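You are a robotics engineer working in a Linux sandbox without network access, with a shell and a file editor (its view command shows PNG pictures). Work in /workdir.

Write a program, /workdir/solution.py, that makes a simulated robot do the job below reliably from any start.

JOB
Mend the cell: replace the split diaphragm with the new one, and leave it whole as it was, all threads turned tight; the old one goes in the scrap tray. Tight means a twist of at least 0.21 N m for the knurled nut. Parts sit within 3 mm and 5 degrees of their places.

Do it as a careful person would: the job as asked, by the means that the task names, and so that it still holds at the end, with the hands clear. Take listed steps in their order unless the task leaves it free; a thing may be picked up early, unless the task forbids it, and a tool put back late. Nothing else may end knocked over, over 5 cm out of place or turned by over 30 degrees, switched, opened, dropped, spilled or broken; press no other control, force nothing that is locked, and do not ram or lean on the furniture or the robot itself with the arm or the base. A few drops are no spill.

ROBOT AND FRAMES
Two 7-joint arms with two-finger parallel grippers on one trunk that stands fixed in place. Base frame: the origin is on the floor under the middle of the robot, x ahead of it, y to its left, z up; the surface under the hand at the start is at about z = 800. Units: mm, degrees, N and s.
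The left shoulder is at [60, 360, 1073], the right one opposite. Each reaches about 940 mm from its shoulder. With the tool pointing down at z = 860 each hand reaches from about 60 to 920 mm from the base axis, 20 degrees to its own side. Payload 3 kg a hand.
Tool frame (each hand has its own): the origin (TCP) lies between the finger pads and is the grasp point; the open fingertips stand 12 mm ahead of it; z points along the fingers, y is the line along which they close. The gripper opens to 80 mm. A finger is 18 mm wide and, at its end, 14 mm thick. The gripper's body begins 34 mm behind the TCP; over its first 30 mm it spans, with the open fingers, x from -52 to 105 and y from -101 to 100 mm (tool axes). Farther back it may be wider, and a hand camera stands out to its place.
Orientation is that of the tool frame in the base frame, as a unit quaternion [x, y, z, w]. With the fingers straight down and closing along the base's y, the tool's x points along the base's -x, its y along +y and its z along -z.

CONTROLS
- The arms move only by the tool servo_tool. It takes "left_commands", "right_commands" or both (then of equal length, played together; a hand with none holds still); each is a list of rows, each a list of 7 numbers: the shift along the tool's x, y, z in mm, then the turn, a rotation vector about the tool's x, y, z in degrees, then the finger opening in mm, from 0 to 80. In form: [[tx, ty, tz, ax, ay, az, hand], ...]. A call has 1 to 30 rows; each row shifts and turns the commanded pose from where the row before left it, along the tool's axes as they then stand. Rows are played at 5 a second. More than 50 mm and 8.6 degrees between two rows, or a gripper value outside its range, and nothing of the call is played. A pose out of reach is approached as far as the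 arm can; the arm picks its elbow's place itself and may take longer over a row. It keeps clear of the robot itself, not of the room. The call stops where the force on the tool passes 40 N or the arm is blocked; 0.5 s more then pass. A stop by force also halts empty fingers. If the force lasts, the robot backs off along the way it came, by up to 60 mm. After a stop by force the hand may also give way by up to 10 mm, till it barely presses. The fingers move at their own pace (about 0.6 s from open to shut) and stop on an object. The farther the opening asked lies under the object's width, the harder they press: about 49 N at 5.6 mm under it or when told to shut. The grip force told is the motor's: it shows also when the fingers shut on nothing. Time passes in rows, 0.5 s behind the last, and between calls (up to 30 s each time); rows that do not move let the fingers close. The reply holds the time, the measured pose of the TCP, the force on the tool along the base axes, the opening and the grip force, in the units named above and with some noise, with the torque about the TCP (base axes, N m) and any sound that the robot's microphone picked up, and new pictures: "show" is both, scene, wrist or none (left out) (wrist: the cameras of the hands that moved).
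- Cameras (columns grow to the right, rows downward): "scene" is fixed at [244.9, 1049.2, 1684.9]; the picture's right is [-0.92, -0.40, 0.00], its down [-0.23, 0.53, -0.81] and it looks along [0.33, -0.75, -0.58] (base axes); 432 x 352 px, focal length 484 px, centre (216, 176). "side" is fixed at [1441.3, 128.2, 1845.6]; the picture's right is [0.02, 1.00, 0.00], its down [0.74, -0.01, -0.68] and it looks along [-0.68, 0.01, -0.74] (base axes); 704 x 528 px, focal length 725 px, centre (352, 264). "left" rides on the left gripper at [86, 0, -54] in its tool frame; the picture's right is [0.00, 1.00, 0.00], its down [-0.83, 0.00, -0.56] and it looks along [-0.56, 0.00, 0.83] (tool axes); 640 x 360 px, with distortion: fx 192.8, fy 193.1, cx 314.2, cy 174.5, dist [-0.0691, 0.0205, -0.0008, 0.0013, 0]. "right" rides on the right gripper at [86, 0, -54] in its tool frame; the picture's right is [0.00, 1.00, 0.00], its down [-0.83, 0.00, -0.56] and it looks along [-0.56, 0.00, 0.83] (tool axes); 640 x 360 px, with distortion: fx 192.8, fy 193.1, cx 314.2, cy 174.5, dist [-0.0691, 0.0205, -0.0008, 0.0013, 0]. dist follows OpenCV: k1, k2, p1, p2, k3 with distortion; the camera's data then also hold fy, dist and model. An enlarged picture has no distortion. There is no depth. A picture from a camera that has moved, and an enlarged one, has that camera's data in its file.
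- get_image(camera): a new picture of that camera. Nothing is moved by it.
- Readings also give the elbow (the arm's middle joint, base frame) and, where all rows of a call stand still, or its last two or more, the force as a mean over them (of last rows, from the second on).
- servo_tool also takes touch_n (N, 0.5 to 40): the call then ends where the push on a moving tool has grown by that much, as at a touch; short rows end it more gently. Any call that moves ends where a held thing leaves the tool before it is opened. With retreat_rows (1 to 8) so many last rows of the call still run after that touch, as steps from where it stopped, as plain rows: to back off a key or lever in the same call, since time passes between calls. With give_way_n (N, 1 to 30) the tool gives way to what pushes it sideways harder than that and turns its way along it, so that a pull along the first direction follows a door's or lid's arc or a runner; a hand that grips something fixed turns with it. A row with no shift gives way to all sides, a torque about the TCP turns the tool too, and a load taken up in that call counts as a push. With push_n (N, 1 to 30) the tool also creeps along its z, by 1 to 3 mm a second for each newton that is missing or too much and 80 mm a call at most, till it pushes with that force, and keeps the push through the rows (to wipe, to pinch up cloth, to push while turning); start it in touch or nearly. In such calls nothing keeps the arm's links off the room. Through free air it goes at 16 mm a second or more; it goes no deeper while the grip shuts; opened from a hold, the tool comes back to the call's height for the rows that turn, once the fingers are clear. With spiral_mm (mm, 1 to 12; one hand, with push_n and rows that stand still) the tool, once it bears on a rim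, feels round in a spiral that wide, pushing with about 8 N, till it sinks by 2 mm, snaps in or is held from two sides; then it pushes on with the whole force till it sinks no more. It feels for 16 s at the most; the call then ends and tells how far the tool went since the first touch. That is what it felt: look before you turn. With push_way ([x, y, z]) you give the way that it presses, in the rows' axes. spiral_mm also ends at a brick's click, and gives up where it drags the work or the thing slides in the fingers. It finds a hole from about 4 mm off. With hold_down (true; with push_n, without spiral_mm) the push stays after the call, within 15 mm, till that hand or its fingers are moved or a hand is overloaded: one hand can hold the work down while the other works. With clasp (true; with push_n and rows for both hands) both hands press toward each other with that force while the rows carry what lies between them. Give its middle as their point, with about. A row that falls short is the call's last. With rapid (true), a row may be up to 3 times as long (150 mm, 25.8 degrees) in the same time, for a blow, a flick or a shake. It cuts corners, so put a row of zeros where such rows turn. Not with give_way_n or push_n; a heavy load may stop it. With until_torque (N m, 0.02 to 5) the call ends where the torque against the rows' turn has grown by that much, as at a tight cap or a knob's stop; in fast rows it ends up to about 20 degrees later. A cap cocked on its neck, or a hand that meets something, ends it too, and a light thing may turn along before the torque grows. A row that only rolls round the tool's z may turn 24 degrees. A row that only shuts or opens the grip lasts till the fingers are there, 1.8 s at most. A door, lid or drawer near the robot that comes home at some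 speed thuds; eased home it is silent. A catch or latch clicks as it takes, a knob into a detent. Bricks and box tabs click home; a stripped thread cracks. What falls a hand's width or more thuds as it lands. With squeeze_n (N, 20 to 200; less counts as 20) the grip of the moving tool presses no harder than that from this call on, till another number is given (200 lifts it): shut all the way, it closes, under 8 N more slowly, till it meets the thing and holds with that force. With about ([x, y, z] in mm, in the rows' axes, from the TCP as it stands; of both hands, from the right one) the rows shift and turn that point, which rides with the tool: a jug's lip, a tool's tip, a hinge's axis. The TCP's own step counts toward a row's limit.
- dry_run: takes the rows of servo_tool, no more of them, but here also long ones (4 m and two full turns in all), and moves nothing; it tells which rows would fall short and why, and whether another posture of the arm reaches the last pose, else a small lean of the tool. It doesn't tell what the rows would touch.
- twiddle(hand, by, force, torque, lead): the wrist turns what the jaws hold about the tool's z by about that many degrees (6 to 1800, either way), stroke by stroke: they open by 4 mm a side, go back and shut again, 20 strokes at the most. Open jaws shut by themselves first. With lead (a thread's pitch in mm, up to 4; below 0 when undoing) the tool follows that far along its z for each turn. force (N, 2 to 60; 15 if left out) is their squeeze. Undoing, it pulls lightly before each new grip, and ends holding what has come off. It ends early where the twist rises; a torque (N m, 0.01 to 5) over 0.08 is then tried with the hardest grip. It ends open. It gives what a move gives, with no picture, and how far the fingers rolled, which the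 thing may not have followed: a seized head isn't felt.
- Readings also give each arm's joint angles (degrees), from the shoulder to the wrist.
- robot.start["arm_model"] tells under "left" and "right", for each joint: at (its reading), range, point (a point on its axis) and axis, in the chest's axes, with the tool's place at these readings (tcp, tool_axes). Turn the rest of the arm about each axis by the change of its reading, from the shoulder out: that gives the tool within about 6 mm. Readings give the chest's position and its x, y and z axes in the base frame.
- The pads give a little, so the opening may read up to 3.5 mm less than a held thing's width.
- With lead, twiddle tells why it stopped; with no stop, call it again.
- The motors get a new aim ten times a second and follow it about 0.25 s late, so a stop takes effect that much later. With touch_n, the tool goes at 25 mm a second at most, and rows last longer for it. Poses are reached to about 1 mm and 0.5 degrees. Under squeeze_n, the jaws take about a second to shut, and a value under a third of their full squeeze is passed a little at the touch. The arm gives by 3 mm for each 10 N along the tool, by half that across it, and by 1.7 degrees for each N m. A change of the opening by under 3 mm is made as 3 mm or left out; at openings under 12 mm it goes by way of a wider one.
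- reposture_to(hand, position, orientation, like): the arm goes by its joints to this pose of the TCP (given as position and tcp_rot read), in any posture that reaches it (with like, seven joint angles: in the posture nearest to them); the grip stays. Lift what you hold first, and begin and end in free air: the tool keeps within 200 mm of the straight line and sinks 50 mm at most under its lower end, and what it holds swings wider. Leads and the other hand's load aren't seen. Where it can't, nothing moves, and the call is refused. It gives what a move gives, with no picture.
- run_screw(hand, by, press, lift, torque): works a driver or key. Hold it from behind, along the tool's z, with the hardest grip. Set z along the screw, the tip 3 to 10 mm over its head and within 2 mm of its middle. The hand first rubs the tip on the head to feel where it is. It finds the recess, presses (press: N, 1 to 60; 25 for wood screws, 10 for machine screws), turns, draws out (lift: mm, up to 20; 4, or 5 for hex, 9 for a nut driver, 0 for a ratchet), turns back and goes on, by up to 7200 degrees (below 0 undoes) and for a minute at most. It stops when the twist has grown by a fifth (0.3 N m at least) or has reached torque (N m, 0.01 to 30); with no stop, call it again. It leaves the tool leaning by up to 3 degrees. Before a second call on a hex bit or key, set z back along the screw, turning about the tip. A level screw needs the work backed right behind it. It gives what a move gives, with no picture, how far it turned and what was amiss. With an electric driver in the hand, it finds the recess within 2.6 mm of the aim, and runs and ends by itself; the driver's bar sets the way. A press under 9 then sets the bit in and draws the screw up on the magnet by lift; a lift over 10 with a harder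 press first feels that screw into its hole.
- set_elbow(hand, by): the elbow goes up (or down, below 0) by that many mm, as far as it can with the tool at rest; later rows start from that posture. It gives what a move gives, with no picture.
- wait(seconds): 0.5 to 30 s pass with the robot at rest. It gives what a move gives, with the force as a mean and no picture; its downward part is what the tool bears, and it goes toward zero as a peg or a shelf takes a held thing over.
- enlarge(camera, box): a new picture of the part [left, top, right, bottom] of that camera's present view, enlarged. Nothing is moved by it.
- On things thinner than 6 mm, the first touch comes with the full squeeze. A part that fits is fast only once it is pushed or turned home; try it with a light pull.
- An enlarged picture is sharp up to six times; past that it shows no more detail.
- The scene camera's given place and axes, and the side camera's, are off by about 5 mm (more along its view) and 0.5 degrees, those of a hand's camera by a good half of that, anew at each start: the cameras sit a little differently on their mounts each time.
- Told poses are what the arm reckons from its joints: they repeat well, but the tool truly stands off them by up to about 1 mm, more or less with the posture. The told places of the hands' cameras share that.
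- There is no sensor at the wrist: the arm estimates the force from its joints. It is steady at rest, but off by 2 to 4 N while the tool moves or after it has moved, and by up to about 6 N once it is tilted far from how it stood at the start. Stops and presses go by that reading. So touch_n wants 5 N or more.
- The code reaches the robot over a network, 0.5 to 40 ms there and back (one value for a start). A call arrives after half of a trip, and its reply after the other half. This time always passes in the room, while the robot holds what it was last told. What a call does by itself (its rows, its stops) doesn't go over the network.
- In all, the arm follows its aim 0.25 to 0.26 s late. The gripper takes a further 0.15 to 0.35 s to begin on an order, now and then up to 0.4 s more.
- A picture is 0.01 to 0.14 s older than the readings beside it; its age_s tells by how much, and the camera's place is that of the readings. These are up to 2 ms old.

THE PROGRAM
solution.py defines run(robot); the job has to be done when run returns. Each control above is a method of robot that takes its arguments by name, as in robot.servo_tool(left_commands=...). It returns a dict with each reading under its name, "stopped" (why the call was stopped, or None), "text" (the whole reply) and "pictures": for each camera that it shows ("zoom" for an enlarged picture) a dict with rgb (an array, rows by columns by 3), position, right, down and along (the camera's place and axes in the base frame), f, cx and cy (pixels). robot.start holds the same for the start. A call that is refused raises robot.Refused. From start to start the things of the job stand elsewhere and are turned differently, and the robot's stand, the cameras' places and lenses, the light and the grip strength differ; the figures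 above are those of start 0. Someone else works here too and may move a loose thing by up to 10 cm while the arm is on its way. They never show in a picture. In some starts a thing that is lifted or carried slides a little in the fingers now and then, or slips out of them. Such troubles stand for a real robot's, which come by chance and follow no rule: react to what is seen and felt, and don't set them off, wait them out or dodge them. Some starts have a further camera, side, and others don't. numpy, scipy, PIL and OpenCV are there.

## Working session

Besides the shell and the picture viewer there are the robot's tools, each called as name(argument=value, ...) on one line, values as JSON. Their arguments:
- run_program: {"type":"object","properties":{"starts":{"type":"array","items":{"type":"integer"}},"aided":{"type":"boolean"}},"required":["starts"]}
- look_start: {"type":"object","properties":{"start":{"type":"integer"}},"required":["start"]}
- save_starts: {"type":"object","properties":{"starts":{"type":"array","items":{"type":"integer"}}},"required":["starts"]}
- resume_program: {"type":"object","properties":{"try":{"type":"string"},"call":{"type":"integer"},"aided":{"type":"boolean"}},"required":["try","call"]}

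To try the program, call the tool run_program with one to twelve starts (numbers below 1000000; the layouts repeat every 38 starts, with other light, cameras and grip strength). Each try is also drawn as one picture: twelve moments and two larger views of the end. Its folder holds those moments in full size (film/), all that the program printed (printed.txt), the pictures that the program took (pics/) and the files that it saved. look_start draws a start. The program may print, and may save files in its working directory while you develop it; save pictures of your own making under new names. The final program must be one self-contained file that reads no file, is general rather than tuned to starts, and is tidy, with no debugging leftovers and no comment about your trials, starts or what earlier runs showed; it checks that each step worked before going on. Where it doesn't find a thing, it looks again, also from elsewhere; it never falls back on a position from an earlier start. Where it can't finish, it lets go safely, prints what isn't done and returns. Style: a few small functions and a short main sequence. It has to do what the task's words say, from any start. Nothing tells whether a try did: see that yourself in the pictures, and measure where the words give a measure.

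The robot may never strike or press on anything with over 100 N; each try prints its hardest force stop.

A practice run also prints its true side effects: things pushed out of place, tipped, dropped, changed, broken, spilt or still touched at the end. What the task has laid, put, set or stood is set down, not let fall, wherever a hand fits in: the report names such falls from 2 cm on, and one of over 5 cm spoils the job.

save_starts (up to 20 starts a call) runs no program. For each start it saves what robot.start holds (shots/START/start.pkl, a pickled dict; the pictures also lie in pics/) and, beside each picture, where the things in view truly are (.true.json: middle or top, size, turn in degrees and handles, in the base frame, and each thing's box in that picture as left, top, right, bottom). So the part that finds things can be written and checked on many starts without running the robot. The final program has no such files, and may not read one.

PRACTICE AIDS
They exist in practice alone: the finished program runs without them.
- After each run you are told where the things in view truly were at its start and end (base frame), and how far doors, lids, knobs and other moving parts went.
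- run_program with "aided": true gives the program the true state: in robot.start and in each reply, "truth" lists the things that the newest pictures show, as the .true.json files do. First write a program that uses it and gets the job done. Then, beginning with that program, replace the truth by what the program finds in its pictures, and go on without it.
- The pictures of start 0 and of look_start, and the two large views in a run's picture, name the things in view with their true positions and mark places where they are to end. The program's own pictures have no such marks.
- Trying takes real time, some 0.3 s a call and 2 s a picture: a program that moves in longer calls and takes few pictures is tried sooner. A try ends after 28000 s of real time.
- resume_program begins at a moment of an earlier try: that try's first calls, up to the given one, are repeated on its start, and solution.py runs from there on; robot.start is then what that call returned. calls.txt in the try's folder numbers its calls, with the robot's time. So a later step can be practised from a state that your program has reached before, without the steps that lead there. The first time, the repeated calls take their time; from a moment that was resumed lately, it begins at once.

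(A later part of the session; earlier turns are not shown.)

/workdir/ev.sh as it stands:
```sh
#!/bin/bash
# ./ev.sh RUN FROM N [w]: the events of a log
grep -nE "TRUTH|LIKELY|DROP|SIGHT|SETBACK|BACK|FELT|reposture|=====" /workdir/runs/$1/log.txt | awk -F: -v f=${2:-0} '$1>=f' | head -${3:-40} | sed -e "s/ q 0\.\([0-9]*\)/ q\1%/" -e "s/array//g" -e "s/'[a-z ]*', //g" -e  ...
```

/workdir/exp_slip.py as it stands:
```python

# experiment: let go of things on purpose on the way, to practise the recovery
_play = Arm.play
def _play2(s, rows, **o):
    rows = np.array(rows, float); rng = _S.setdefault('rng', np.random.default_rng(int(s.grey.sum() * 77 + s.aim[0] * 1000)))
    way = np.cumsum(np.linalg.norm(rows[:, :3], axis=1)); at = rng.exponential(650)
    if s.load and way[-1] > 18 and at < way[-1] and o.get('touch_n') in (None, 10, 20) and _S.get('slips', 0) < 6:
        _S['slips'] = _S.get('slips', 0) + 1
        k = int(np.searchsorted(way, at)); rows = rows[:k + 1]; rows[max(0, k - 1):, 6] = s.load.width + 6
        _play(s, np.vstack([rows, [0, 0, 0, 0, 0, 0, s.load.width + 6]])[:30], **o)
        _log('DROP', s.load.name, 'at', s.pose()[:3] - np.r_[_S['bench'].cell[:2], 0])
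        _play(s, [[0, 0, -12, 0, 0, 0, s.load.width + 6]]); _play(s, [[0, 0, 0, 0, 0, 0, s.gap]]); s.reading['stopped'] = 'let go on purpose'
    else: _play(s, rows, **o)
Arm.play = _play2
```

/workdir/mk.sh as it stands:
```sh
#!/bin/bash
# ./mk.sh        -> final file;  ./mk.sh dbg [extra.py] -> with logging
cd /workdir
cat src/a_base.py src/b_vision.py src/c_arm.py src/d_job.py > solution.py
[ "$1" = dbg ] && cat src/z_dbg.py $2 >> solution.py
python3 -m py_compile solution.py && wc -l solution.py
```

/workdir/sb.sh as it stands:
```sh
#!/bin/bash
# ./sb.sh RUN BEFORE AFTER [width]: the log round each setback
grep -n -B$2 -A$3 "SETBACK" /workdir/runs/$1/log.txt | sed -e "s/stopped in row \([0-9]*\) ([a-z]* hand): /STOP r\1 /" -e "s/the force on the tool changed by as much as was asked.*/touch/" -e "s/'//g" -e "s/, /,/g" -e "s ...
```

View /workdir/runs/034_start771/film.png

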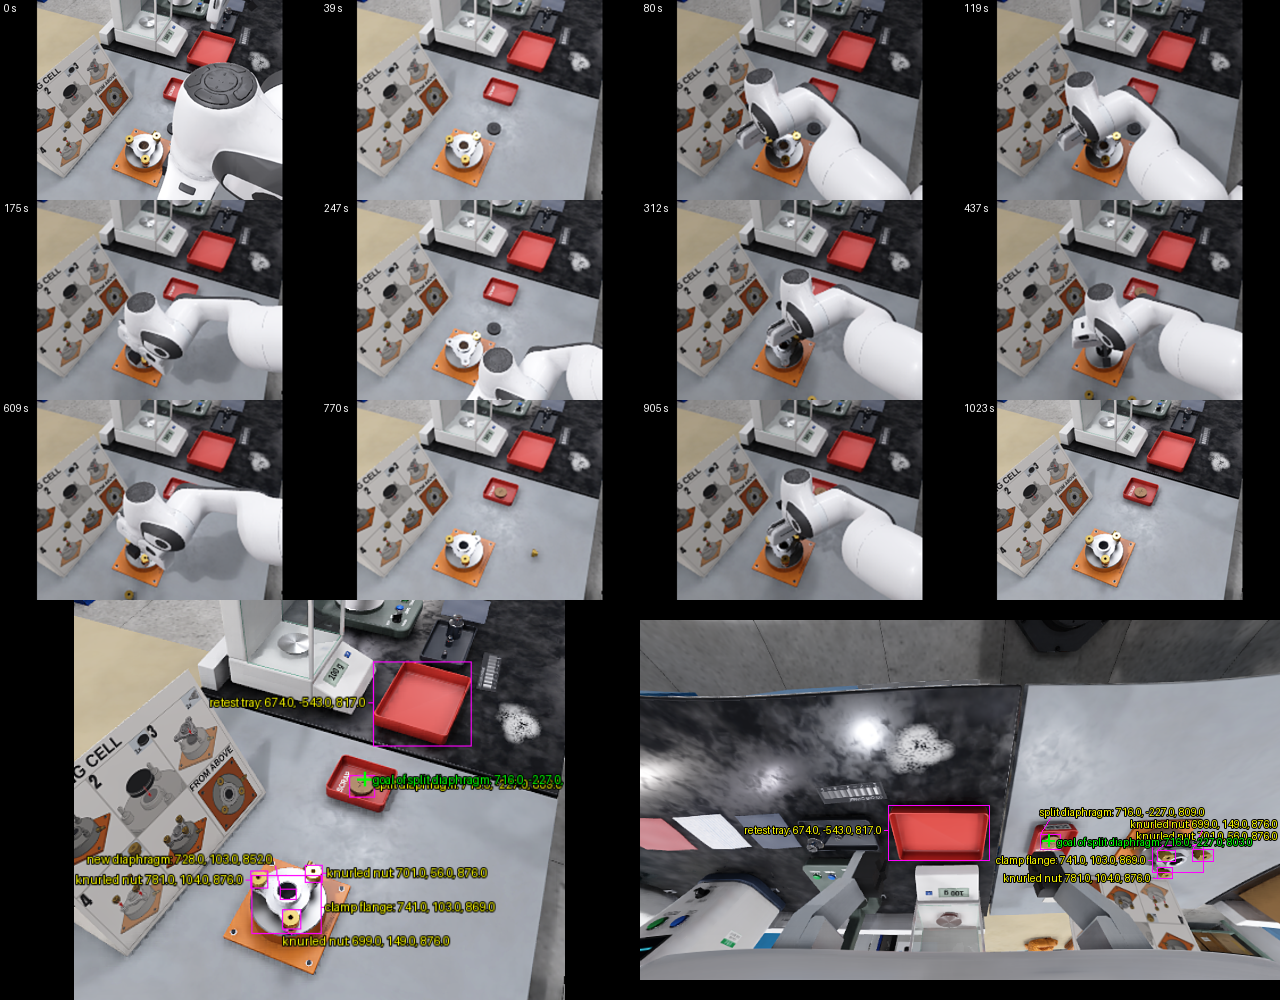

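```bash
cd /workdir && grep -ohiE "(sound|heard)[^']*" runs/034_*/log.txt | sed 's/[0-9.]\+/N/g' | sort | uniq -c | sort -rn | head; grep -ohE "\['[^']*'" runs/034_*/log.txt | sed 's/[-0-9.]\+/N/g' | cut -c1-120 | sort | uniq -c | sort -rn | head -12; ./sb.sh 034_start771 6 3 220
```

```text
369- 690.4 SIGHT #360 nut 1 near [708.28 252.99 819.9 ] -> OK mid [708.32 252.98 810.01] tilt [ 0. 39.] yaw -45 q88% e10 []
370- 693.2 #361 l 11 {touch_n: 8} p [708.4,253.2,835.6] F [1.2,1.6,0.9] o 41.9 0.1 j [17,37,-9,102,8,41,-41] 
371- 694.3 #362 l 3 {touch_n: 8} p [708.8,252.8,826.6] F [0.0,1.7,0.4] o 41.9 0.1 j [19,38,-10,102,10,41,-42] 
372- 695.2 #363 l 2 {touch_n: 8} p [707.6,252.4,823.2] F [1.4,1.5,1.0] o 41.9 0.1 j [19,38,-10,102,10,40,-42] 
373- 697.1 #364 l 1 {squeeze_n: 45} p [707.5,252.3,823.4] F [1.3,1.2,0.8] o 26.4 36.9 j [19,38,-10,102,10,40,-42] 
374- 698.9 #365 l 9 {touch_n: 20} p [707.9,252.7,855.7] F [1.0,1.1,-1.8] o 16.4 0.1 j [19,35,-10,102,9,43,-42] STOP r8 the held thing left the tool; the commanded pose is now the 
375: 698.9 SETBACK the nut slipped out of the fingers
376- 700.2 #366 l 1 {} p [708.1,252.8,855.4] F [0.8,1.0,-1.6] o 79.4 0.0 j [19,35,-10,102,9,43,-42] 
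377- 701.1 #367 r 1 {} p [380.0,-503.4,1129.8] F [-1.3,-0.3,-0.5] o 80.0 0.1 j [-8,-39,-13,145,-9,73,-16] 
378- 704.4 #368 l 14 {rapid: True} p [607.3,252.0,1100.5] F [0.8,1.1,-0.8] o 79.4 0.0 j [24,0,-13,114,0,66,11] 
--
428- 816.2 #418 l 10 {rapid: True} p [496.2,-3.6,940.8] F [0.1,0.9,-0.5] o 80.0 0.0 j [2,16,39,122,-14,45,-35] 
429- 816.2 SIGHT #419 nut 2 near [496.23 -3.32 816. ] -> OK mid [495.52 -3.16 809.71] tilt [ 1. 114.] yaw -141 q92% e14 rival 28 7.8 []
430- 826.7 #420 set_elbow l p [496.2,-3.8,940.8] F [0.5,-0.1,0.0] j [25,13,15,123,-5,44,-41]
431- 829.0 #421 l 9 {rapid: True} p [495.2,-2.2,882.7] F [0.0,0.5,-1.0] o 80.0 0.1 j [32,19,8,124,-4,38,3] 
432- 830.3 #422 l 1 {} p [495.3,-2.2,882.8] F [0.0,0.4,-1.1] o 41.9 0.1 j [32,19,8,124,-4,38,3] 
433- 830.3 SIGHT #423 nut 1 near [495.55 -3.24 819.71] -> NONE mid [491.16 11.67 807.19] tilt [ 1. 114.] yaw -141 q7% e1 []
434: 830.3 SETBACK the nut is not where it was expected
435- 831.7 #424 l 1 {} p [495.2,-2.2,882.8] F [0.0,0.3,-1.1] o 80.0 0.1 j [32,19,8,124,-4,38,3] 
436- 832.4 #425 r 1 {} p [380.4,-503.3,1130.3] F [-0.8,0.3,-1.1] o 79.7 0.1 j [-9,-39,-12,145,-8,73,-16] 
437- 835.5 #426 l 13 {rapid: True} p [395.7,-3.4,1101.0] F [0.5,-0.7,-0.7] o 80.0 0.1 j [33,-11,14,126,3,65,45] 
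```

```bash
cd /workdir && ls runs | head -20; ls runs/001*/pics runs/002*/pics | head -40; cat exp_drop.py; cat exp_lost.py
```

```text
003_start10
004_start10
005_start10
006_start10
007_start10
008_start10
009_start0
009_start1
009_start11
009_start12
009_start2
009_start3
009_start4
009_start5
009_start6
009_start7
009_start8
009_start9
010_start10
011_start0

# experiment: let go of things on purpose, to practise the recovery
COUNTS = dict(nut=3, flange=2, cup=3)
def _drop(bench, part, rng, on_cell, pitch=0):
    arm = bench.holder(part)
    angle = rng.uniform(70, 250)
    place = bench.cell[:3] + (rng.uniform(30, 100) if on_cell else rng.uniform(100, 170)) * heading(angle)
    pose = arm.within_reach(level_pose(place, rng.uniform(905, 935) + 30 * bool(pitch), arm.bearing(place) + (-135 if pitch else rng.uniform(-30, 30))) + [0, 0, 0, 0, pitch, 0])
    bench.travel(arm, pose)
    arm.load, arm.gap = None, part.width + 6
    part.pose, part.lost = level_pose(pose, TABLE + part.height, pose[5] - arm.grip[5]), True
    _log('DROP', part.name, 'at', pose[:3] - np.r_[bench.cell[:2], 0])
    arm.move(pose + np.r_[75 * heading(rng.uniform(110, 250)), 0, 0, 0], step=25)
def _trials(bench, part, top, count, rng, tip=False):
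    for k in range(count):
        def back(): bench.fetch(part, top, [bench.left]); _, seen = bench.hover(bench.left, bench.parking(part)); _log('BACK', part.name, seen, bench.left.grip)
        yield 'get it', back
        yield 'drop %s %d' % (part.name, k), partial(_drop, bench, part, rng, k % 2, 48 * (tip and k % 2 == 0))
    if count: yield 'get it', back
_plan0 = _plan
def _plan(bench):
    rng = np.random.default_rng(int(bench.right.aim[0] * 1000 + bench.left.grey.sum() * 77))
    steps = _plan0(bench)
    for k, (name, step) in enumerate(steps):
        if k == 3:
            yield from _trials(bench, bench.nuts[0], level_pose(bench.studs()[0], NUT_LOOSE), COUNTS['nut'], rng)
            if not COUNTS['cup']: yield name, step; return
        if name == 'lift the flange off': yield from _trials(bench, bench.flange, bench.seat(FLANGE_SEAT), COUNTS['flange'], rng)
        if name == 'fit the new diaphragm':
            yield from _trials(bench, bench.new, bench.seat(DIAPHRAGM_SEAT), COUNTS['cup'], rng, True)
            yield name, step; return
        yield name, step

_plan2 = plan
def plan(bench):
    for k, (name, step) in enumerate(_plan2(bench)):
        if k == 0:
            for a in bench.arms:
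                a.reading = a.robot.r.start; a.aim = a.pose()
            p = bench.flange; p.lost = True; p.pose = level_pose(bench.left.aim, TABLE + p.height, p.pose[5])
        yield name, step
        returnls: cannot access 'runs/001*/pics': No such file or directory
ls: cannot access 'runs/002*/pics': No such file or directory
```

```bash
cd /workdir && ./ev.sh 034_start771 375 30 200; grep -ohE "\] +\[.*\]$" runs/034_*/log.txt | sed 's/[-0-9.]\+/N/g' | cut -c1-140 | sort | uniq -c | sort -rn | head; grep -ic "crack" runs/034_*/log.txt | tr '\n' ' '; grep -oih ".\{30\}thud.\{30\}" runs/034_*/log.txt | head -3;  grep -oih ".\{0,30\}click.\{0,30\}" runs/034_*/log.txt | head -3
```

```text
375: 698 SETBACK the nut slipped out of the fingers
379: 704 TRUTH []
380: 704 LIKELY #369 nut [[670,272,810],[730,4,810],[692,52,865]]
383: 710 SIGHT #373 nut 2 near [670 272 816] -> OK mid [670 271 809] tilt [179 61] yaw 75 q83% e17 rival 148 7 []
386: 724 SIGHT #376 nut 1 near [670 271 799] -> OK mid [668 272 811] tilt [179 62] yaw 75 q63% e9 []
400: 750 TRUTH []
401: 750 LIKELY #390 nut [[494,-1,810],[740,23,810],[733,146,865]]
404: 756 SIGHT #394 nut 2 near [494 -1 816] -> OK mid [500 -3 813] tilt [90 -173] yaw 176 q82% e14 rival 90 7 []
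408: 776 SIGHT #398 nut 1 near [509 -1 813] -> OK mid [500 -2 811] tilt [90 -173] yaw 176 q82% e8 []
423: 808 TRUTH []
424: 808 LIKELY #413 nut [[496,-3,810],[731,28,810],[730,142,865]]
429: 816 SIGHT #419 nut 2 near [496 -3 816] -> OK mid [495 -3 809] tilt [1 114] yaw -141 q92% e14 rival 28 7 []
433: 830 SIGHT #423 nut 1 near [495 -3 819] -> NONE mid [491 11 807] tilt [1 114] yaw -141 q7% e1 []
434: 830 SETBACK the nut is not where it was expected
438: 835 TRUTH []
439: 835 LIKELY #427 nut [[557,-76,810],[742,23,810],[734,146,865]]
442: 842 SIGHT #431 nut 2 near [557 -76 816] -> OK mid [557 -77 809] tilt [0 139] yaw 129 q91% e14 rival 26 7 []
446: 855 SIGHT #435 nut 1 near [557 -77 819] -> OK mid [557 -77 810] tilt [0 49] yaw 129 q92% e10 []
453: 867 SIGHT #442 nut 1 near [701 55 929] -> OK mid [701 56 918] tilt [0 90] yaw 62 q85% e10 []
461: 879 SIGHT #450 nut 1 near [701 55 894] -> OK mid [701 55 882] tilt [0 -131] yaw 0 q86% e9 []
495: 951 SIGHT #484 nut 1 near [701 55 886] -> OK mid [701 55 876] tilt [0 -142] yaw 0 q86% e10 []
496: 951 ===== tighten a nut call 484
524: 976 ===== tighten a nut call 511
551: 999 ===== tighten a nut call 537
runs/034_start761/log.txt:0 runs/034_start763/log.txt:0 runs/034_start764/log.txt:0 runs/034_start765/log.txt:0 runs/034_start766/log.txt:0 runs/034_start771/log.txt:0 runs/034_start773/log.txt:0 runs/034_start774/log.txt:0 runs/034_start775/log.txt:0 runs/034_start776/log.txt:0 runs/034_start777/log.txt:0 runs/034_start778/log.txt:0 
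```

```bash
cd /workdir && ls runs/034_start776/pics | head -12; ls runs/003_start10/pics | head -30; ls pics | head
```

```text
000_left.json
000_left.png
000_right.json
000_right.png
000_scene.json
000_scene.png
000_side.json
000_side.png
004_left.json
004_left.png
006_zoom.json
006_zoom.png
001_zoom.png
004_zoom.png
007_zoom.png
009_zoom.png
011_zoom.png
a.png
c0.png
m_scene0.png
m_scene1.png
m_side0.png
m_side1.png
survey.png
```

```bash
cd /workdir && grep -lriE "thud|click|crack" runs/*/log.txt runs/*/printed.txt runs/*/calls.txt | head; grep -hriE "thud|click|crack" runs/*/log.txt runs/*/printed.txt | cut -c1-400 | head -3; head -5 runs/034_start776/calls.txt; python3 - <<'EOF'
import cv2
a=cv2.imread('/workdir/runs/034_start776/pics/000_scene.png'); print(a.shape)
import glob
print(sorted(glob.glob('/workdir/runs/034_start776/film/*'))[:20])
EOF
```

```text
runs/018_start46/log.txt
runs/019_start23/log.txt
runs/019_start5/log.txt
runs/020_start46/log.txt
runs/022_start0/log.txt
runs/022_start12/log.txt
runs/022_start23/log.txt
runs/022_start25/log.txt
runs/022_start30/log.txt
runs/022_start7/log.txt
 372.4   #188 r 16 {} p [611.9, -136.9, 990.4] F [1.1, 0.4, 0.9] T [-0.14, -0.14, 0.05] o 42.5 0.0 j [16, 13, 6, 114, -2, 53, -2] stopped in row 11 (right hand): the held thing left the tool; the commanded pose is now th ['heard: thud']
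 155.2   #75 l 5 {} p [445.1, 276.8, 928.9] F [0.6, -0.1, 0.2] T [0.17, -0.06, -0.05] o 34.0 0.0 j [3, -12, 10, 156, 4, 36, 22]  ['heard: thud']
 154.8   #74 l 5 {} p [539.5, 75.2, 923.0] F [0.2, -0.4, 0.6] T [0.0, -0.01, 0.08] o 33.0 0.0 j [25, 13, 5, 125, -2, 42, -20]  ['heard: thud']
1 4.0 s servo_tool
2 7.1 s servo_tool
3 7.2 s get_image
4 9.6 s servo_tool
5 9.7 s enlarge
(352, 432, 3)
['/workdir/runs/034_start776/film/00_0s.png', '/workdir/runs/034_start776/film/01_36s.png', '/workdir/runs/034_start776/film/02_82s.png', '/workdir/runs/034_start776/film/03_107s.png', '/workdir/runs/034_start776/film/04_160s.png', '/workdir/runs/034_start776/film/05_223s.png', '/workdir/runs/034_start776/film/06_310s.png', '/workdir/runs/034_start776/film/07_431s.png', '/workdir/runs/034_start776/film/08_597s.png', '/workdir/runs/034_start776/film/09_697s.png', '/workdir/runs/034_start776/film/10_817s.png', '/workdir/runs/034_start776/film/11_940s.png']
```

View /workdir/pics/survey.png

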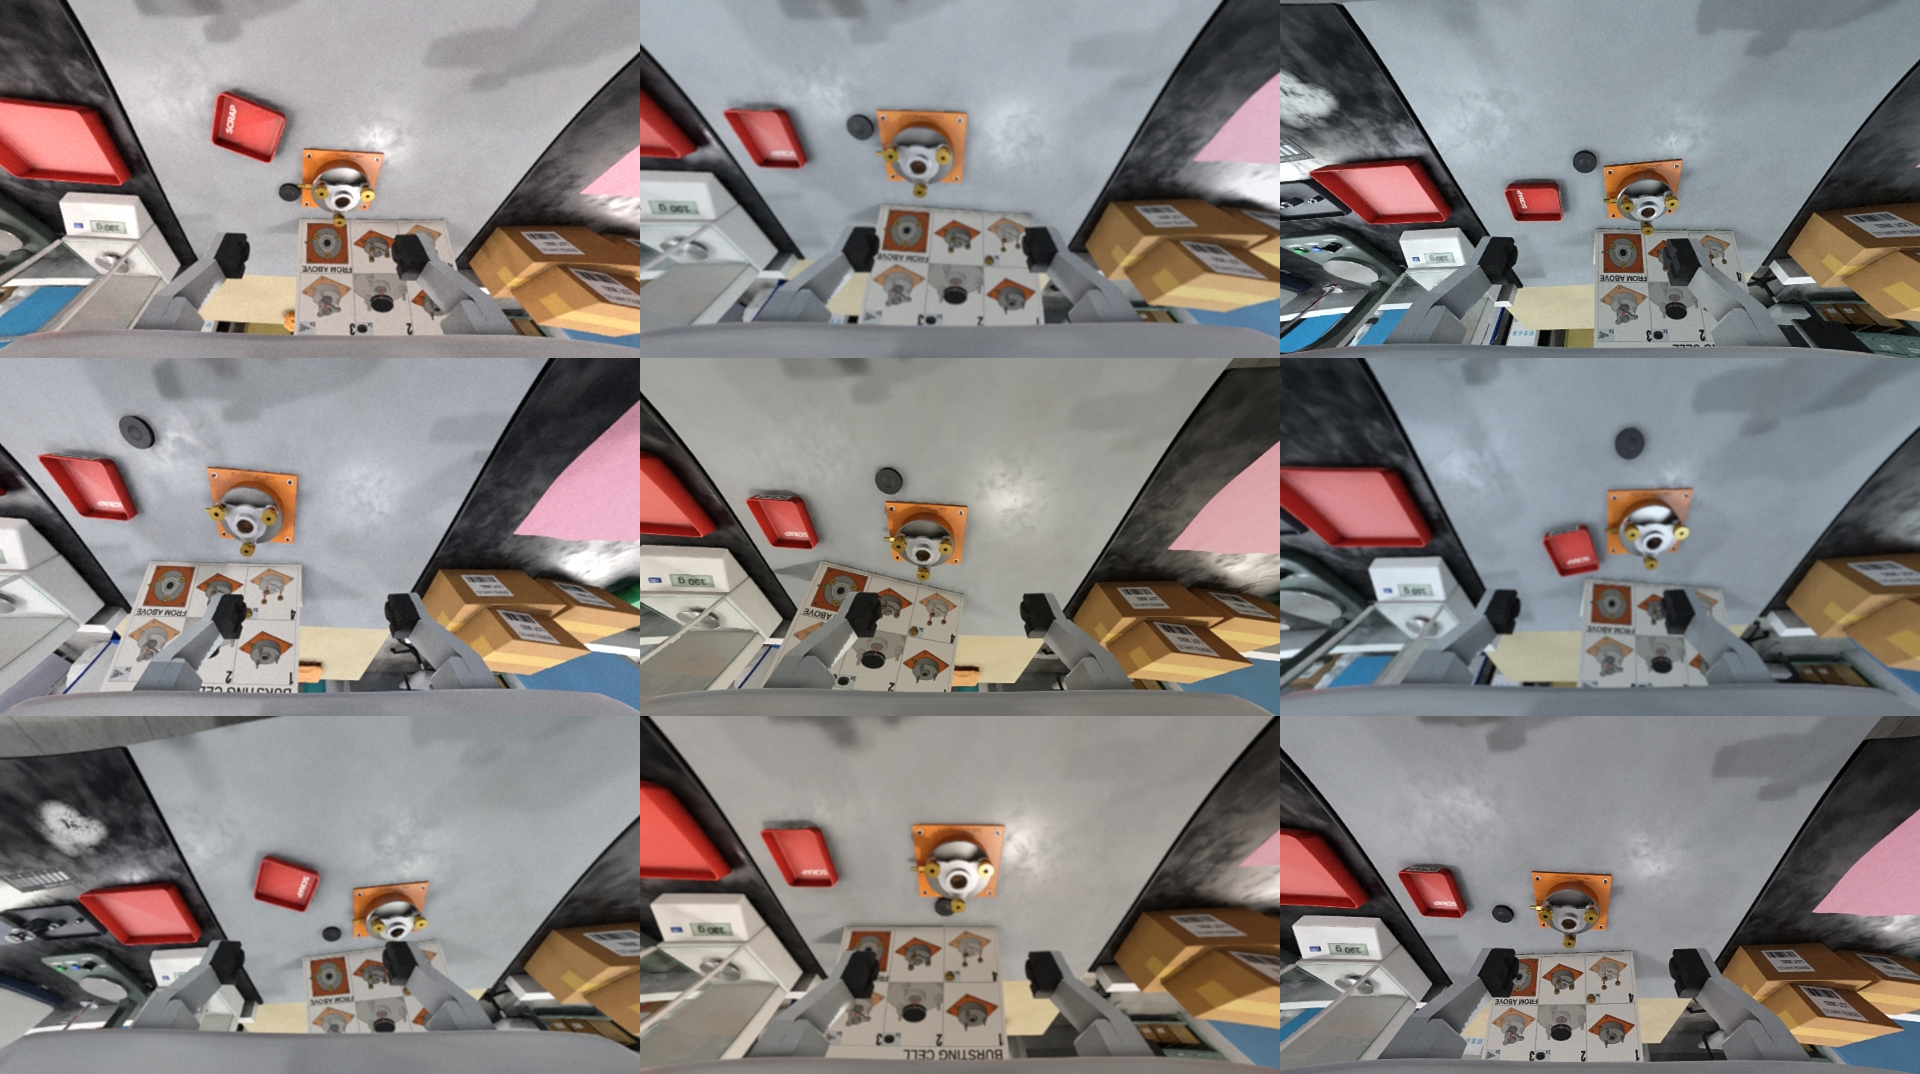

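```bash
cd /workdir && cp solution.py old/solution_034_dbg.py && mkdir -p old/src_034 && cp src/*.py old/src_034/ && ./mk.sh dbg exp_slip.py
```

```text
1411 solution.py
```

run_program(starts=[21,22,23,24,25,26,27,28,30,31,32,34], aided=true)

```text
start 21: the program ran to its end; ended at 609 s after 319 calls; force stops 0; side effects: none; picture: runs/035_start21/film.png
truly, at the start (base frame, mm): new diaphragm middle [490.0, 70.0, 805.0], turned 50.0 degrees; clamp flange middle [687.0, 75.0, 869.0], turned -90.0 degrees; knurled nut middle [727.0, 75.0, 876.0], turned -90.0 degrees; knurled nut middle [646.0, 28.0, 876.0], turned -90.0 degrees; knurled nut middle [647.0, 122.0, 876.0], turned -90.0 degrees; split diaphragm middle [673.0, 75.0, 852.0], turned -90.0 degrees; scrap tray top [698.0, -143.0, 803.0], turned -118.0 degrees; scrap tray middle [698.0, -143.0, 815.0], turned -118.0 degrees; leaflet middle [955.0, 177.0, 933.0], turned -94.0 degrees
truly, at the end (base frame, mm): new diaphragm middle [663.0, 76.0, 857.0], turned 80.0 degrees; clamp flange middle [706.0, 325.0, 810.0], turned -93.0 degrees; knurled nut middle [583.0, 225.0, 810.0], turned -132.0 degrees; knurled nut middle [592.0, 296.0, 810.0], turned -113.0 degrees; knurled nut middle [653.0, 225.0, 810.0], turned -39.0 degrees; split diaphragm middle [698.0, -143.0, 809.0], turned -125.0 degrees; scrap tray top [699.0, -143.0, 803.0], turned -118.0 degrees; retest tray middle [601.0, -570.0, 817.0], turned -92.0 degrees
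A try to lay the nut aside failed: the nut slipped out of the fingers.
A try to lay the nut aside failed: the nut slipped out of the fingers.
A try to fit the new diaphragm failed: the new diaphragm slipped out of the fingers.
A try to fit the new diaphragm failed: the new diaphragm has moved.
A try to fit the new diaphragm failed: the new diaphragm has moved.
A try to fit the new diaphragm failed: the new diaphragm slipped out of the fingers.
A try to fit the new diaphragm failed: the new diaphragm has moved.
A try to fit the new diaphragm failed: the fingers missed the new diaphragm.
A try to fit the new diaphragm failed: the new diaphragm has moved.
Not done: fit the new diaphragm, and all steps after it.

start 22: the program ran to its end; ended at 548 s after 290 calls; force stops 0; side effects: none; picture: runs/035_start22/film.png
truly, at the start (base frame, mm): new diaphragm middle [505.0, -74.0, 805.0], turned 134.0 degrees; clamp flange middle [656.0, 77.0, 869.0], turned -92.0 degrees; knurled nut middle [697.0, 76.0, 876.0], turned -92.0 degrees; knurled nut middle [615.0, 31.0, 876.0], turned -92.0 degrees; knurled nut middle [617.0, 125.0, 876.0], turned -92.0 degrees; split diaphragm middle [643.0, 77.0, 852.0], turned -92.0 degrees; scrap tray top [671.0, -132.0, 803.0], turned -163.0 degrees; scrap tray middle [671.0, -132.0, 815.0], turned -163.0 degrees
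truly, at the end (base frame, mm): new diaphragm middle [643.0, 76.0, 852.0], turned 178.0 degrees; clamp flange middle [425.0, 65.0, 810.0], turned 179.0 degrees; knurled nut middle [725.0, 207.0, 813.0], turned -54.0 degrees; knurled nut middle [592.0, 297.0, 810.0], turned -113.0 degrees; knurled nut middle [574.0, 226.0, 810.0], turned -137.0 degrees; split diaphragm middle [671.0, -131.0, 809.0], turned -111.0 degrees; scrap tray top [672.0, -132.0, 803.0], turned -163.0 degrees; retest tray middle [555.0, -566.0, 817.0], turned -94.0 degrees
A try to lay the nut aside failed: the nut slipped out of the fingers.
A try to lift the flange off failed: the flange slipped out of the fingers.
A try to lift the flange off failed: the flange slipped out of the fingers.
A try to fit the flange failed: the flange has moved.
A try to fit the flange failed: the flange has moved.
A try to fit the flange failed: the flange has moved.
A try to fit the flange failed: the flange has moved.
A try to fit the flange failed: the flange has moved.
A try to fit the flange failed: the flange has moved.
A try to fit the flange failed: the flange is not where it was expected.
Not done: fit the flange, and all steps after it.

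start 23: the program ran to its end; ended at 1236 s after 705 calls; force stops 0; side effects: none; picture: runs/035_start23/film.png
truly, at the start (base frame, mm): new diaphragm middle [691.0, 99.0, 805.0], turned 112.0 degrees; clamp flange middle [636.0, 226.0, 869.0], turned -85.0 degrees; knurled nut middle [677.0, 230.0, 876.0], turned -85.0 degrees; knurled nut middle [601.0, 176.0, 876.0], turned -85.0 degrees; knurled nut middle [592.0, 269.0, 876.0], turned -85.0 degrees; split diaphragm middle [623.0, 225.0, 852.0], turned -85.0 degrees; scrap tray top [529.0, -51.0, 803.0], turned 7.0 degrees; scrap tray middle [529.0, -51.0, 815.0], turned 7.0 degrees; retest tray middle [615.0, -424.0, 817.0], turned -87.0 degrees
truly, at the end (base frame, mm): new diaphragm middle [624.0, 225.0, 852.0], turned -179.0 degrees; clamp flange middle [637.0, 226.0, 869.0], turned -85.0 degrees; knurled nut middle [677.0, 230.0, 876.0], turned 16.0 degrees; knurled nut middle [601.0, 176.0, 876.0], turned -72.0 degrees; knurled nut middle [592.0, 269.0, 876.0], turned -63.0 degrees; split diaphragm middle [530.0, -49.0, 809.0], turned 147.0 degrees; scrap tray top [529.0, -51.0, 803.0], turned 7.0 degrees; retest tray middle [615.0, -424.0, 817.0], turned -87.0 degrees
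truly, parts that move: lab balance tare button slides from 0 (shut) to 2 (open) mm: -0 at the start, -0 to -0 on the way, -0 at the end
A try to lay the nut aside failed: the nut slipped out of the fingers.
A try to lay the nut aside failed: the nut slipped out of the fingers.
A try to scrap the split diaphragm failed: the split diaphragm slipped out of the fingers.
A try to scrap the split diaphragm failed: the split diaphragm does not come free.
A try to scrap the split diaphragm failed: the split diaphragm slipped out of the fingers.
A try to scrap the split diaphragm failed: the split diaphragm slipped out of the fingers.
A try to scrap the split diaphragm failed: the split diaphragm slipped out of the fingers.
A try to scrap the split diaphragm failed: the split diaphragm slipped out of the fingers.
A try to fit the new diaphragm failed: the new diaphragm does not come free.
The cell is mended.

start 24: the program ran to its end; ended at 1629 s after 1253 calls; force stops 0; side effects: none; picture: runs/035_start24/film.png
truly, at the start (base frame, mm): new diaphragm middle [685.0, 56.0, 805.0], turned -45.0 degrees; clamp flange middle [796.0, 234.0, 869.0], turned -87.0 degrees; knurled nut middle [836.0, 236.0, 876.0], turned -87.0 degrees; knurled nut middle [758.0, 186.0, 876.0], turned -87.0 degrees; knurled nut middle [753.0, 279.0, 876.0], turned -87.0 degrees; split diaphragm middle [782.0, 234.0, 852.0], turned -87.0 degrees; scrap tray top [779.0, -97.0, 803.0], turned -87.0 degrees
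truly, at the end (base frame, mm): new diaphragm middle [783.0, 234.0, 852.0], turned -84.0 degrees; clamp flange middle [796.0, 234.0, 869.0], turned -87.0 degrees; knurled nut middle [836.0, 236.0, 876.0], turned -60.0 degrees; knurled nut middle [758.0, 186.0, 876.0], turned -138.0 degrees; knurled nut middle [753.0, 279.0, 876.0], turned -76.0 degrees; split diaphragm middle [779.0, -96.0, 809.0], turned -113.0 degrees; scrap tray top [779.0, -97.0, 803.0], turned -87.0 degrees
truly, parts that move: lab balance tare button slides from 0 (shut) to 2 (open) mm: -0 at the start, -0 to -0 on the way, -0 at the end
A try to undo a nut failed: the nut slipped out of the fingers.
A try to lift the flange off failed: the flange slipped out of the fingers.
A try to scrap the split diaphragm failed: the split diaphragm does not come free.
A try to fit the new diaphragm failed: the new diaphragm slipped out of the fingers.
A try to fit the new diaphragm failed: the new diaphragm slipped out of the fingers.
A try to fit the new diaphragm failed: the new diaphragm slipped out of the fingers.
A try to screw a nut on failed: the nut slipped out of the fingers.
A try to tighten a nut failed: a nut does not come tight.
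A try to tighten a nut failed: a nut does not come tight.
A try to tighten a nut failed: a nut does not come tight.
A try to tighten a nut failed: a nut does not come tight.
A try to tighten a nut failed: a nut does not come tight.
A try to tighten a nut failed: a nut does not come tight.
A try to tighten a nut failed: a nut does not come tight.
The cell is mended.

start 25: the program ran to its end; ended at 554 s after 263 calls; force stops 0; side effects: diaphragm split was dropped, not set down; picture: runs/035_start25/film.png
truly, at the start (base frame, mm): new diaphragm middle [541.0, -110.0, 805.0], turned -116.0 degrees; clamp flange middle [704.0, 174.0, 869.0], turned -92.0 degrees; knurled nut middle [744.0, 173.0, 876.0], turned -92.0 degrees; knurled nut middle [662.0, 129.0, 876.0], turned -92.0 degrees; knurled nut middle [665.0, 222.0, 876.0], turned -92.0 degrees; split diaphragm middle [690.0, 175.0, 852.0], turned -92.0 degrees; scrap tray top [687.0, -49.0, 803.0], turned 54.0 degrees; scrap tray middle [687.0, -49.0, 815.0], turned 54.0 degrees; leaflet middle [937.0, 161.0, 933.0], turned -102.0 degrees
truly, at the end (base frame, mm): new diaphragm middle [541.0, -110.0, 805.0], turned -116.0 degrees; clamp flange middle [709.0, 364.0, 820.0], turned -75.0 degrees; knurled nut middle [600.0, 324.0, 810.0], turned -128.0 degrees; knurled nut middle [600.0, 394.0, 810.0], turned -114.0 degrees; knurled nut middle [671.0, 325.0, 810.0], turned -163.0 degrees; split diaphragm middle [803.0, 132.0, 805.0], turned -109.0 degrees; scrap tray top [687.0, -49.0, 803.0], turned 54.0 degrees; retest tray middle [597.0, -467.0, 817.0], turned -94.0 degrees
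A try to lay the nut aside failed: the nut slipped out of the fingers.
A try to lift the flange off failed: the flange slipped out of the fingers.
A try to scrap the split diaphragm failed: the split diaphragm slipped out of the fingers.
A try to scrap the split diaphragm failed: the split diaphragm slipped out of the fingers.
A try to scrap the split diaphragm failed: there is no room to draw the split diaphragm out.
A try to scrap the split diaphragm failed: there is no room to draw the split diaphragm out.
A try to scrap the split diaphragm failed: there is no room to draw the split diaphragm out.
A try to scrap the split diaphragm failed: there is no room to draw the split diaphragm out.
A try to scrap the split diaphragm failed: there is no room to draw the split diaphragm out.
Not done: scrap the split diaphragm, and all steps after it.

start 26: the program ran to its end; ended at 1206 s after 662 calls; force stops 0; side effects: none; picture: runs/035_start26/film.png
truly, at the start (base frame, mm): new diaphragm middle [488.0, 191.0, 805.0], turned 128.0 degrees; clamp flange middle [655.0, 129.0, 869.0], turned -83.0 degrees; knurled nut middle [696.0, 134.0, 876.0], turned -83.0 degrees; knurled nut middle [621.0, 78.0, 876.0], turned -83.0 degrees; knurled nut middle [610.0, 171.0, 876.0], turned -83.0 degrees; split diaphragm middle [642.0, 128.0, 852.0], turned -83.0 degrees; scrap tray top [660.0, -202.0, 803.0], turned -83.0 degrees; scrap tray middle [660.0, -202.0, 815.0], turned -83.0 degrees
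truly, at the end (base frame, mm): new diaphragm middle [642.0, 128.0, 852.0], turned 158.0 degrees; clamp flange middle [655.0, 129.0, 869.0], turned -83.0 degrees; knurled nut middle [696.0, 134.0, 876.0], turned 45.0 degrees; knurled nut middle [621.0, 78.0, 876.0], turned -60.0 degrees; knurled nut middle [610.0, 171.0, 876.0], turned -58.0 degrees; split diaphragm middle [660.0, -204.0, 809.0], turned 169.0 degrees; scrap tray top [661.0, -202.0, 803.0], turned -83.0 degrees; retest tray middle [646.0, -521.0, 817.0], turned -85.0 degrees
truly, parts that move: lab balance tare button slides from 0 (shut) to 2 (open) mm: -0 at the start, -0 to -0 on the way, -0 at the end
A try to lay the nut aside failed: the nut slipped out of the fingers.
A try to scrap the split diaphragm failed: the split diaphragm slipped out of the fingers.
A try to scrap the split diaphragm failed: the split diaphragm slipped out of the fingers.
A try to scrap the split diaphragm failed: the split diaphragm slipped out of the fingers.
A try to fit the flange failed: the flange slipped out of the fingers.
A try to fit the flange failed: the flange slipped out of the fingers.
The cell is mended.

start 27: the program ran to its end; ended at 1281 s after 685 calls; force stops 0; side effects: none; picture: runs/035_start27/film.png
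truly, at the start (base frame, mm): new diaphragm middle [820.0, -61.0, 805.0], turned 1.0 degrees; clamp flange middle [746.0, 68.0, 869.0], turned -88.0 degrees; knurled nut middle [787.0, 70.0, 876.0], turned -88.0 degrees; knurled nut middle [708.0, 20.0, 876.0], turned -88.0 degrees; knurled nut middle [704.0, 113.0, 876.0], turned -88.0 degrees; split diaphragm middle [733.0, 67.0, 852.0], turned -88.0 degrees; scrap tray top [726.0, -263.0, 803.0], turned -88.0 degrees; scrap tray middle [726.0, -263.0, 815.0], turned -88.0 degrees
truly, at the end (base frame, mm): new diaphragm middle [733.0, 67.0, 852.0], turned 5.0 degrees; clamp flange middle [747.0, 68.0, 869.0], turned -88.0 degrees; knurled nut middle [787.0, 70.0, 876.0], turned -63.0 degrees; knurled nut middle [708.0, 20.0, 876.0], turned -80.0 degrees; knurled nut middle [704.0, 113.0, 876.0], turned -71.0 degrees; split diaphragm middle [724.0, -261.0, 809.0], turned -130.0 degrees; scrap tray top [722.0, -261.0, 803.0], turned -88.0 degrees
truly, parts that move: lab balance tare button slides from 0 (shut) to 2 (open) mm: -0 at the start, -0 to -0 on the way, -0 at the end; intake bench right drawer slides from 0 (shut) to 360 (open) mm: 0 at the start, 0 to 0 on the way, 0 at the end
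A try to lay the nut aside failed: the nut slipped out of the fingers.
A try to lay the nut aside failed: the nut slipped out of the fingers.
A try to scrap the split diaphragm failed: the split diaphragm slipped out of the fingers.
A try to fit the new diaphragm failed: the new diaphragm slipped out of the fingers.
A try to fit the new diaphragm failed: the new diaphragm slipped out of the fingers.
A try to fit the new diaphragm failed: the new diaphragm does not sit right.
A try to screw a nut on failed: the nut slipped out of the fingers.
The cell is mended.

start 28: the program ran to its end; ended at 1319 s after 757 calls; force stops 0; side effects: none; picture: runs/035_start28/film.png
truly, at the start (base frame, mm): new diaphragm middle [572.0, 106.0, 805.0], turned 30.0 degrees; clamp flange middle [735.0, 75.0, 869.0], turned -96.0 degrees; knurled nut middle [776.0, 70.0, 876.0], turned -96.0 degrees; knurled nut middle [690.0, 33.0, 876.0], turned -96.0 degrees; knurled nut middle [700.0, 126.0, 876.0], turned -96.0 degrees; split diaphragm middle [722.0, 76.0, 852.0], turned -96.0 degrees; scrap tray top [743.0, -157.0, 803.0], turned 1.0 degrees; scrap tray middle [743.0, -157.0, 815.0], turned 1.0 degrees
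truly, at the end (base frame, mm): new diaphragm middle [722.0, 76.0, 852.0], turned 14.0 degrees; clamp flange middle [736.0, 74.0, 869.0], turned -97.0 degrees; knurled nut middle [776.0, 70.0, 876.0], turned 11.0 degrees; knurled nut middle [690.0, 33.0, 876.0], turned 135.0 degrees; knurled nut middle [700.0, 126.0, 876.0], turned -72.0 degrees; split diaphragm middle [743.0, -157.0, 809.0], turned -114.0 degrees; scrap tray top [743.0, -156.0, 803.0], turned 1.0 degrees; retest tray middle [579.0, -557.0, 817.0], turned -98.0 degrees
A try to lay the nut aside failed: the nut slipped out of the fingers.
A try to lay the nut aside failed: the nut slipped out of the fingers.
A try to fit the new diaphragm failed: the new diaphragm has moved.
A try to fit the new diaphragm failed: something is in the way of the new diaphragm.
A try to fit the new diaphragm failed: the new diaphragm is not where it was expected.
A try to fit the new diaphragm failed: the new diaphragm slipped out of the fingers.
A try to fit the flange failed: the flange slipped out of the fingers.
A try to fit the flange failed: the flange slipped out of the fingers.
A try to screw a nut on failed: the nut slipped out of the fingers.
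A try to screw a nut on failed: the nut slipped out of the fingers.
A try to tighten a nut failed: a nut does not come tight.
The cell is mended.

start 30: the program ran to its end; ended at 1097 s after 580 calls; force stops 0; side effects: none; picture: runs/035_start30/film.png
truly, at the start (base frame, mm): new diaphragm middle [607.0, 58.0, 805.0], turned 33.0 degrees; clamp flange middle [738.0, 80.0, 869.0], turned -96.0 degrees; knurled nut middle [779.0, 76.0, 876.0], turned -96.0 degrees; knurled nut middle [693.0, 39.0, 876.0], turned -96.0 degrees; knurled nut middle [704.0, 131.0, 876.0], turned -96.0 degrees; split diaphragm middle [725.0, 82.0, 852.0], turned -96.0 degrees; scrap tray top [668.0, -244.0, 803.0], turned -96.0 degrees; scrap tray middle [668.0, -244.0, 815.0], turned -96.0 degrees
truly, at the end (base frame, mm): new diaphragm middle [725.0, 82.0, 852.0], turned 38.0 degrees; clamp flange middle [739.0, 80.0, 869.0], turned -96.0 degrees; knurled nut middle [779.0, 76.0, 876.0], turned -78.0 degrees; knurled nut middle [693.0, 39.0, 876.0], turned -78.0 degrees; knurled nut middle [704.0, 131.0, 876.0], turned -97.0 degrees; split diaphragm middle [672.0, -249.0, 809.0], turned -139.0 degrees; scrap tray top [673.0, -251.0, 803.0], turned -97.0 degrees; retest tray middle [583.0, -551.0, 817.0], turned -98.0 degrees
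truly, parts that move: lab balance tare button slides from 0 (shut) to 2 (open) mm: -0 at the start, -0 to -0 on the way, -0 at the end
A try to lift the flange off failed: the flange slipped out of the fingers.
A try to scrap the split diaphragm failed: the split diaphragm slipped out of the fingers.
A try to scrap the split diaphragm failed: the split diaphragm slipped out of the fingers.
A try to screw a nut on failed: the fingers missed the nut.
The cell is mended.

start 31: the program ran to its end; ended at 1513 s after 599 calls; force stops 0; side effects: diaphragm split is still touched; diaphragm split was dropped, not set down; picture: runs/035_start31/film.png
truly, at the start (base frame, mm): new diaphragm middle [681.0, -168.0, 805.0], turned 151.0 degrees; clamp flange middle [640.0, -22.0, 869.0], turned -95.0 degrees; knurled nut middle [680.0, -26.0, 876.0], turned -95.0 degrees; knurled nut middle [596.0, -65.0, 876.0], turned -95.0 degrees; knurled nut middle [604.0, 28.0, 876.0], turned -95.0 degrees; split diaphragm middle [627.0, -21.0, 852.0], turned -95.0 degrees; scrap tray top [525.0, -289.0, 803.0], turned -90.0 degrees; scrap tray middle [525.0, -289.0, 815.0], turned -90.0 degrees
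truly, at the end (base frame, mm): new diaphragm middle [681.0, -168.0, 805.0], turned 151.0 degrees; clamp flange middle [459.0, 0.0, 810.0], turned -92.0 degrees; knurled nut middle [536.0, 129.0, 810.0], turned -134.0 degrees; knurled nut middle [566.0, 199.0, 810.0], turned -110.0 degrees; knurled nut middle [607.0, 128.0, 810.0], turned -153.0 degrees; split diaphragm middle [105.0, -105.0, 745.0], turned 153.0 degrees; scrap tray top [525.0, -289.0, 803.0], turned -90.0 degrees; retest tray middle [501.0, -657.0, 817.0], turned -97.0 degrees; scrap tray middle [525.0, -289.0, 815.0], turned -90.0 degrees
A try to undo a nut failed: the nut slipped out of the fingers.
A try to lift the flange off failed: the flange slipped out of the fingers.
A try to scrap the split diaphragm failed: the split diaphragm slipped out of the fingers.
A try to scrap the split diaphragm failed: the split diaphragm slipped out of the fingers.
A try to scrap the split diaphragm failed: the split diaphragm is nowhere to be seen.
A try to scrap the split diaphragm failed: the split diaphragm is nowhere to be seen.
A try to scrap the split diaphragm failed: the split diaphragm is nowhere to be seen.
A try to scrap the split diaphragm failed: the split diaphragm is nowhere to be seen.
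A try to scrap the split diaphragm failed: the split diaphragm is nowhere to be seen.
Not done: scrap the split diaphragm, and all steps after it.

start 32: the program ran to its end; ended at 1302 s after 730 calls; force stops 0; side effects: none; picture: runs/035_start32/film.png
truly, at the start (base frame, mm): new diaphragm middle [834.0, -62.0, 805.0], turned -133.0 degrees; clamp flange middle [755.0, 111.0, 869.0], turned -86.0 degrees; knurled nut middle [796.0, 114.0, 876.0], turned -86.0 degrees; knurled nut middle [719.0, 62.0, 876.0], turned -86.0 degrees; knurled nut middle [711.0, 155.0, 876.0], turned -86.0 degrees; split diaphragm middle [742.0, 110.0, 852.0], turned -86.0 degrees; scrap tray top [664.0, -132.0, 803.0], turned -34.0 degrees; scrap tray middle [664.0, -132.0, 815.0], turned -34.0 degrees
truly, at the end (base frame, mm): new diaphragm middle [741.0, 110.0, 852.0], turned -38.0 degrees; clamp flange middle [756.0, 111.0, 869.0], turned -86.0 degrees; knurled nut middle [796.0, 114.0, 876.0], turned 102.0 degrees; knurled nut middle [719.0, 62.0, 876.0], turned -31.0 degrees; knurled nut middle [711.0, 155.0, 876.0], turned -71.0 degrees; split diaphragm middle [664.0, -134.0, 809.0], turned -159.0 degrees; scrap tray top [665.0, -133.0, 803.0], turned -34.0 degrees
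A try to lay the nut aside failed: the nut slipped out of the fingers.
A try to lay the nut aside failed: the nut slipped out of the fingers.
A try to lay the nut aside failed: the nut slipped out of the fingers.
A try to lay the nut aside failed: the nut slipped out of the fingers.
A try to lift the flange off failed: the flange slipped out of the fingers.
A try to lift the flange off failed: the flange slipped out of the fingers.
The cell is mended.

start 34: the program ran to its end; ended at 1523 s after 794 calls; force stops 0; side effects: none; picture: runs/035_start34/film.png
truly, at the start (base frame, mm): new diaphragm middle [468.0, 223.0, 805.0], turned 172.0 degrees; clamp flange middle [662.0, 214.0, 869.0], turned -89.0 degrees; knurled nut middle [703.0, 215.0, 876.0], turned -89.0 degrees; knurled nut middle [623.0, 166.0, 876.0], turned -89.0 degrees; knurled nut middle [621.0, 260.0, 876.0], turned -89.0 degrees; split diaphragm middle [649.0, 214.0, 852.0], turned -89.0 degrees; scrap tray top [563.0, -83.0, 803.0], turned -141.0 degrees; scrap tray middle [563.0, -83.0, 815.0], turned -141.0 degrees; retest tray middle [593.0, -433.0, 817.0], turned -91.0 degrees; lab balance tare button middle [815.0, -478.0, 861.0], slid to -0.0 (shut 0.0, open 2.0)
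truly, at the end (base frame, mm): new diaphragm middle [650.0, 214.0, 852.0], turned 135.0 degrees; clamp flange middle [663.0, 214.0, 869.0], turned -89.0 degrees; knurled nut middle [703.0, 215.0, 876.0], turned -59.0 degrees; knurled nut middle [623.0, 166.0, 876.0], turned -70.0 degrees; knurled nut middle [621.0, 260.0, 876.0], turned 89.0 degrees; split diaphragm middle [563.0, -83.0, 809.0], turned 174.0 degrees; scrap tray top [563.0, -82.0, 803.0], turned -141.0 degrees; retest tray middle [593.0, -433.0, 817.0], turned -91.0 degrees
truly, parts that move: lab balance tare button slides from 0 (shut) to 2 (open) mm: -0 at the start, -0 to -0 on the way, -0 at the end
A try to lay the nut aside failed: the nut slipped out of the fingers.
A try to lift the flange off failed: the flange slipped out of the fingers.
A try to scrap the split diaphragm failed: the split diaphragm slipped out of the fingers.
A try to screw a nut on failed: the nut slipped out of the fingers.
A try to screw a nut on failed: the nut slipped out of the fingers.
The cell is mended.
```

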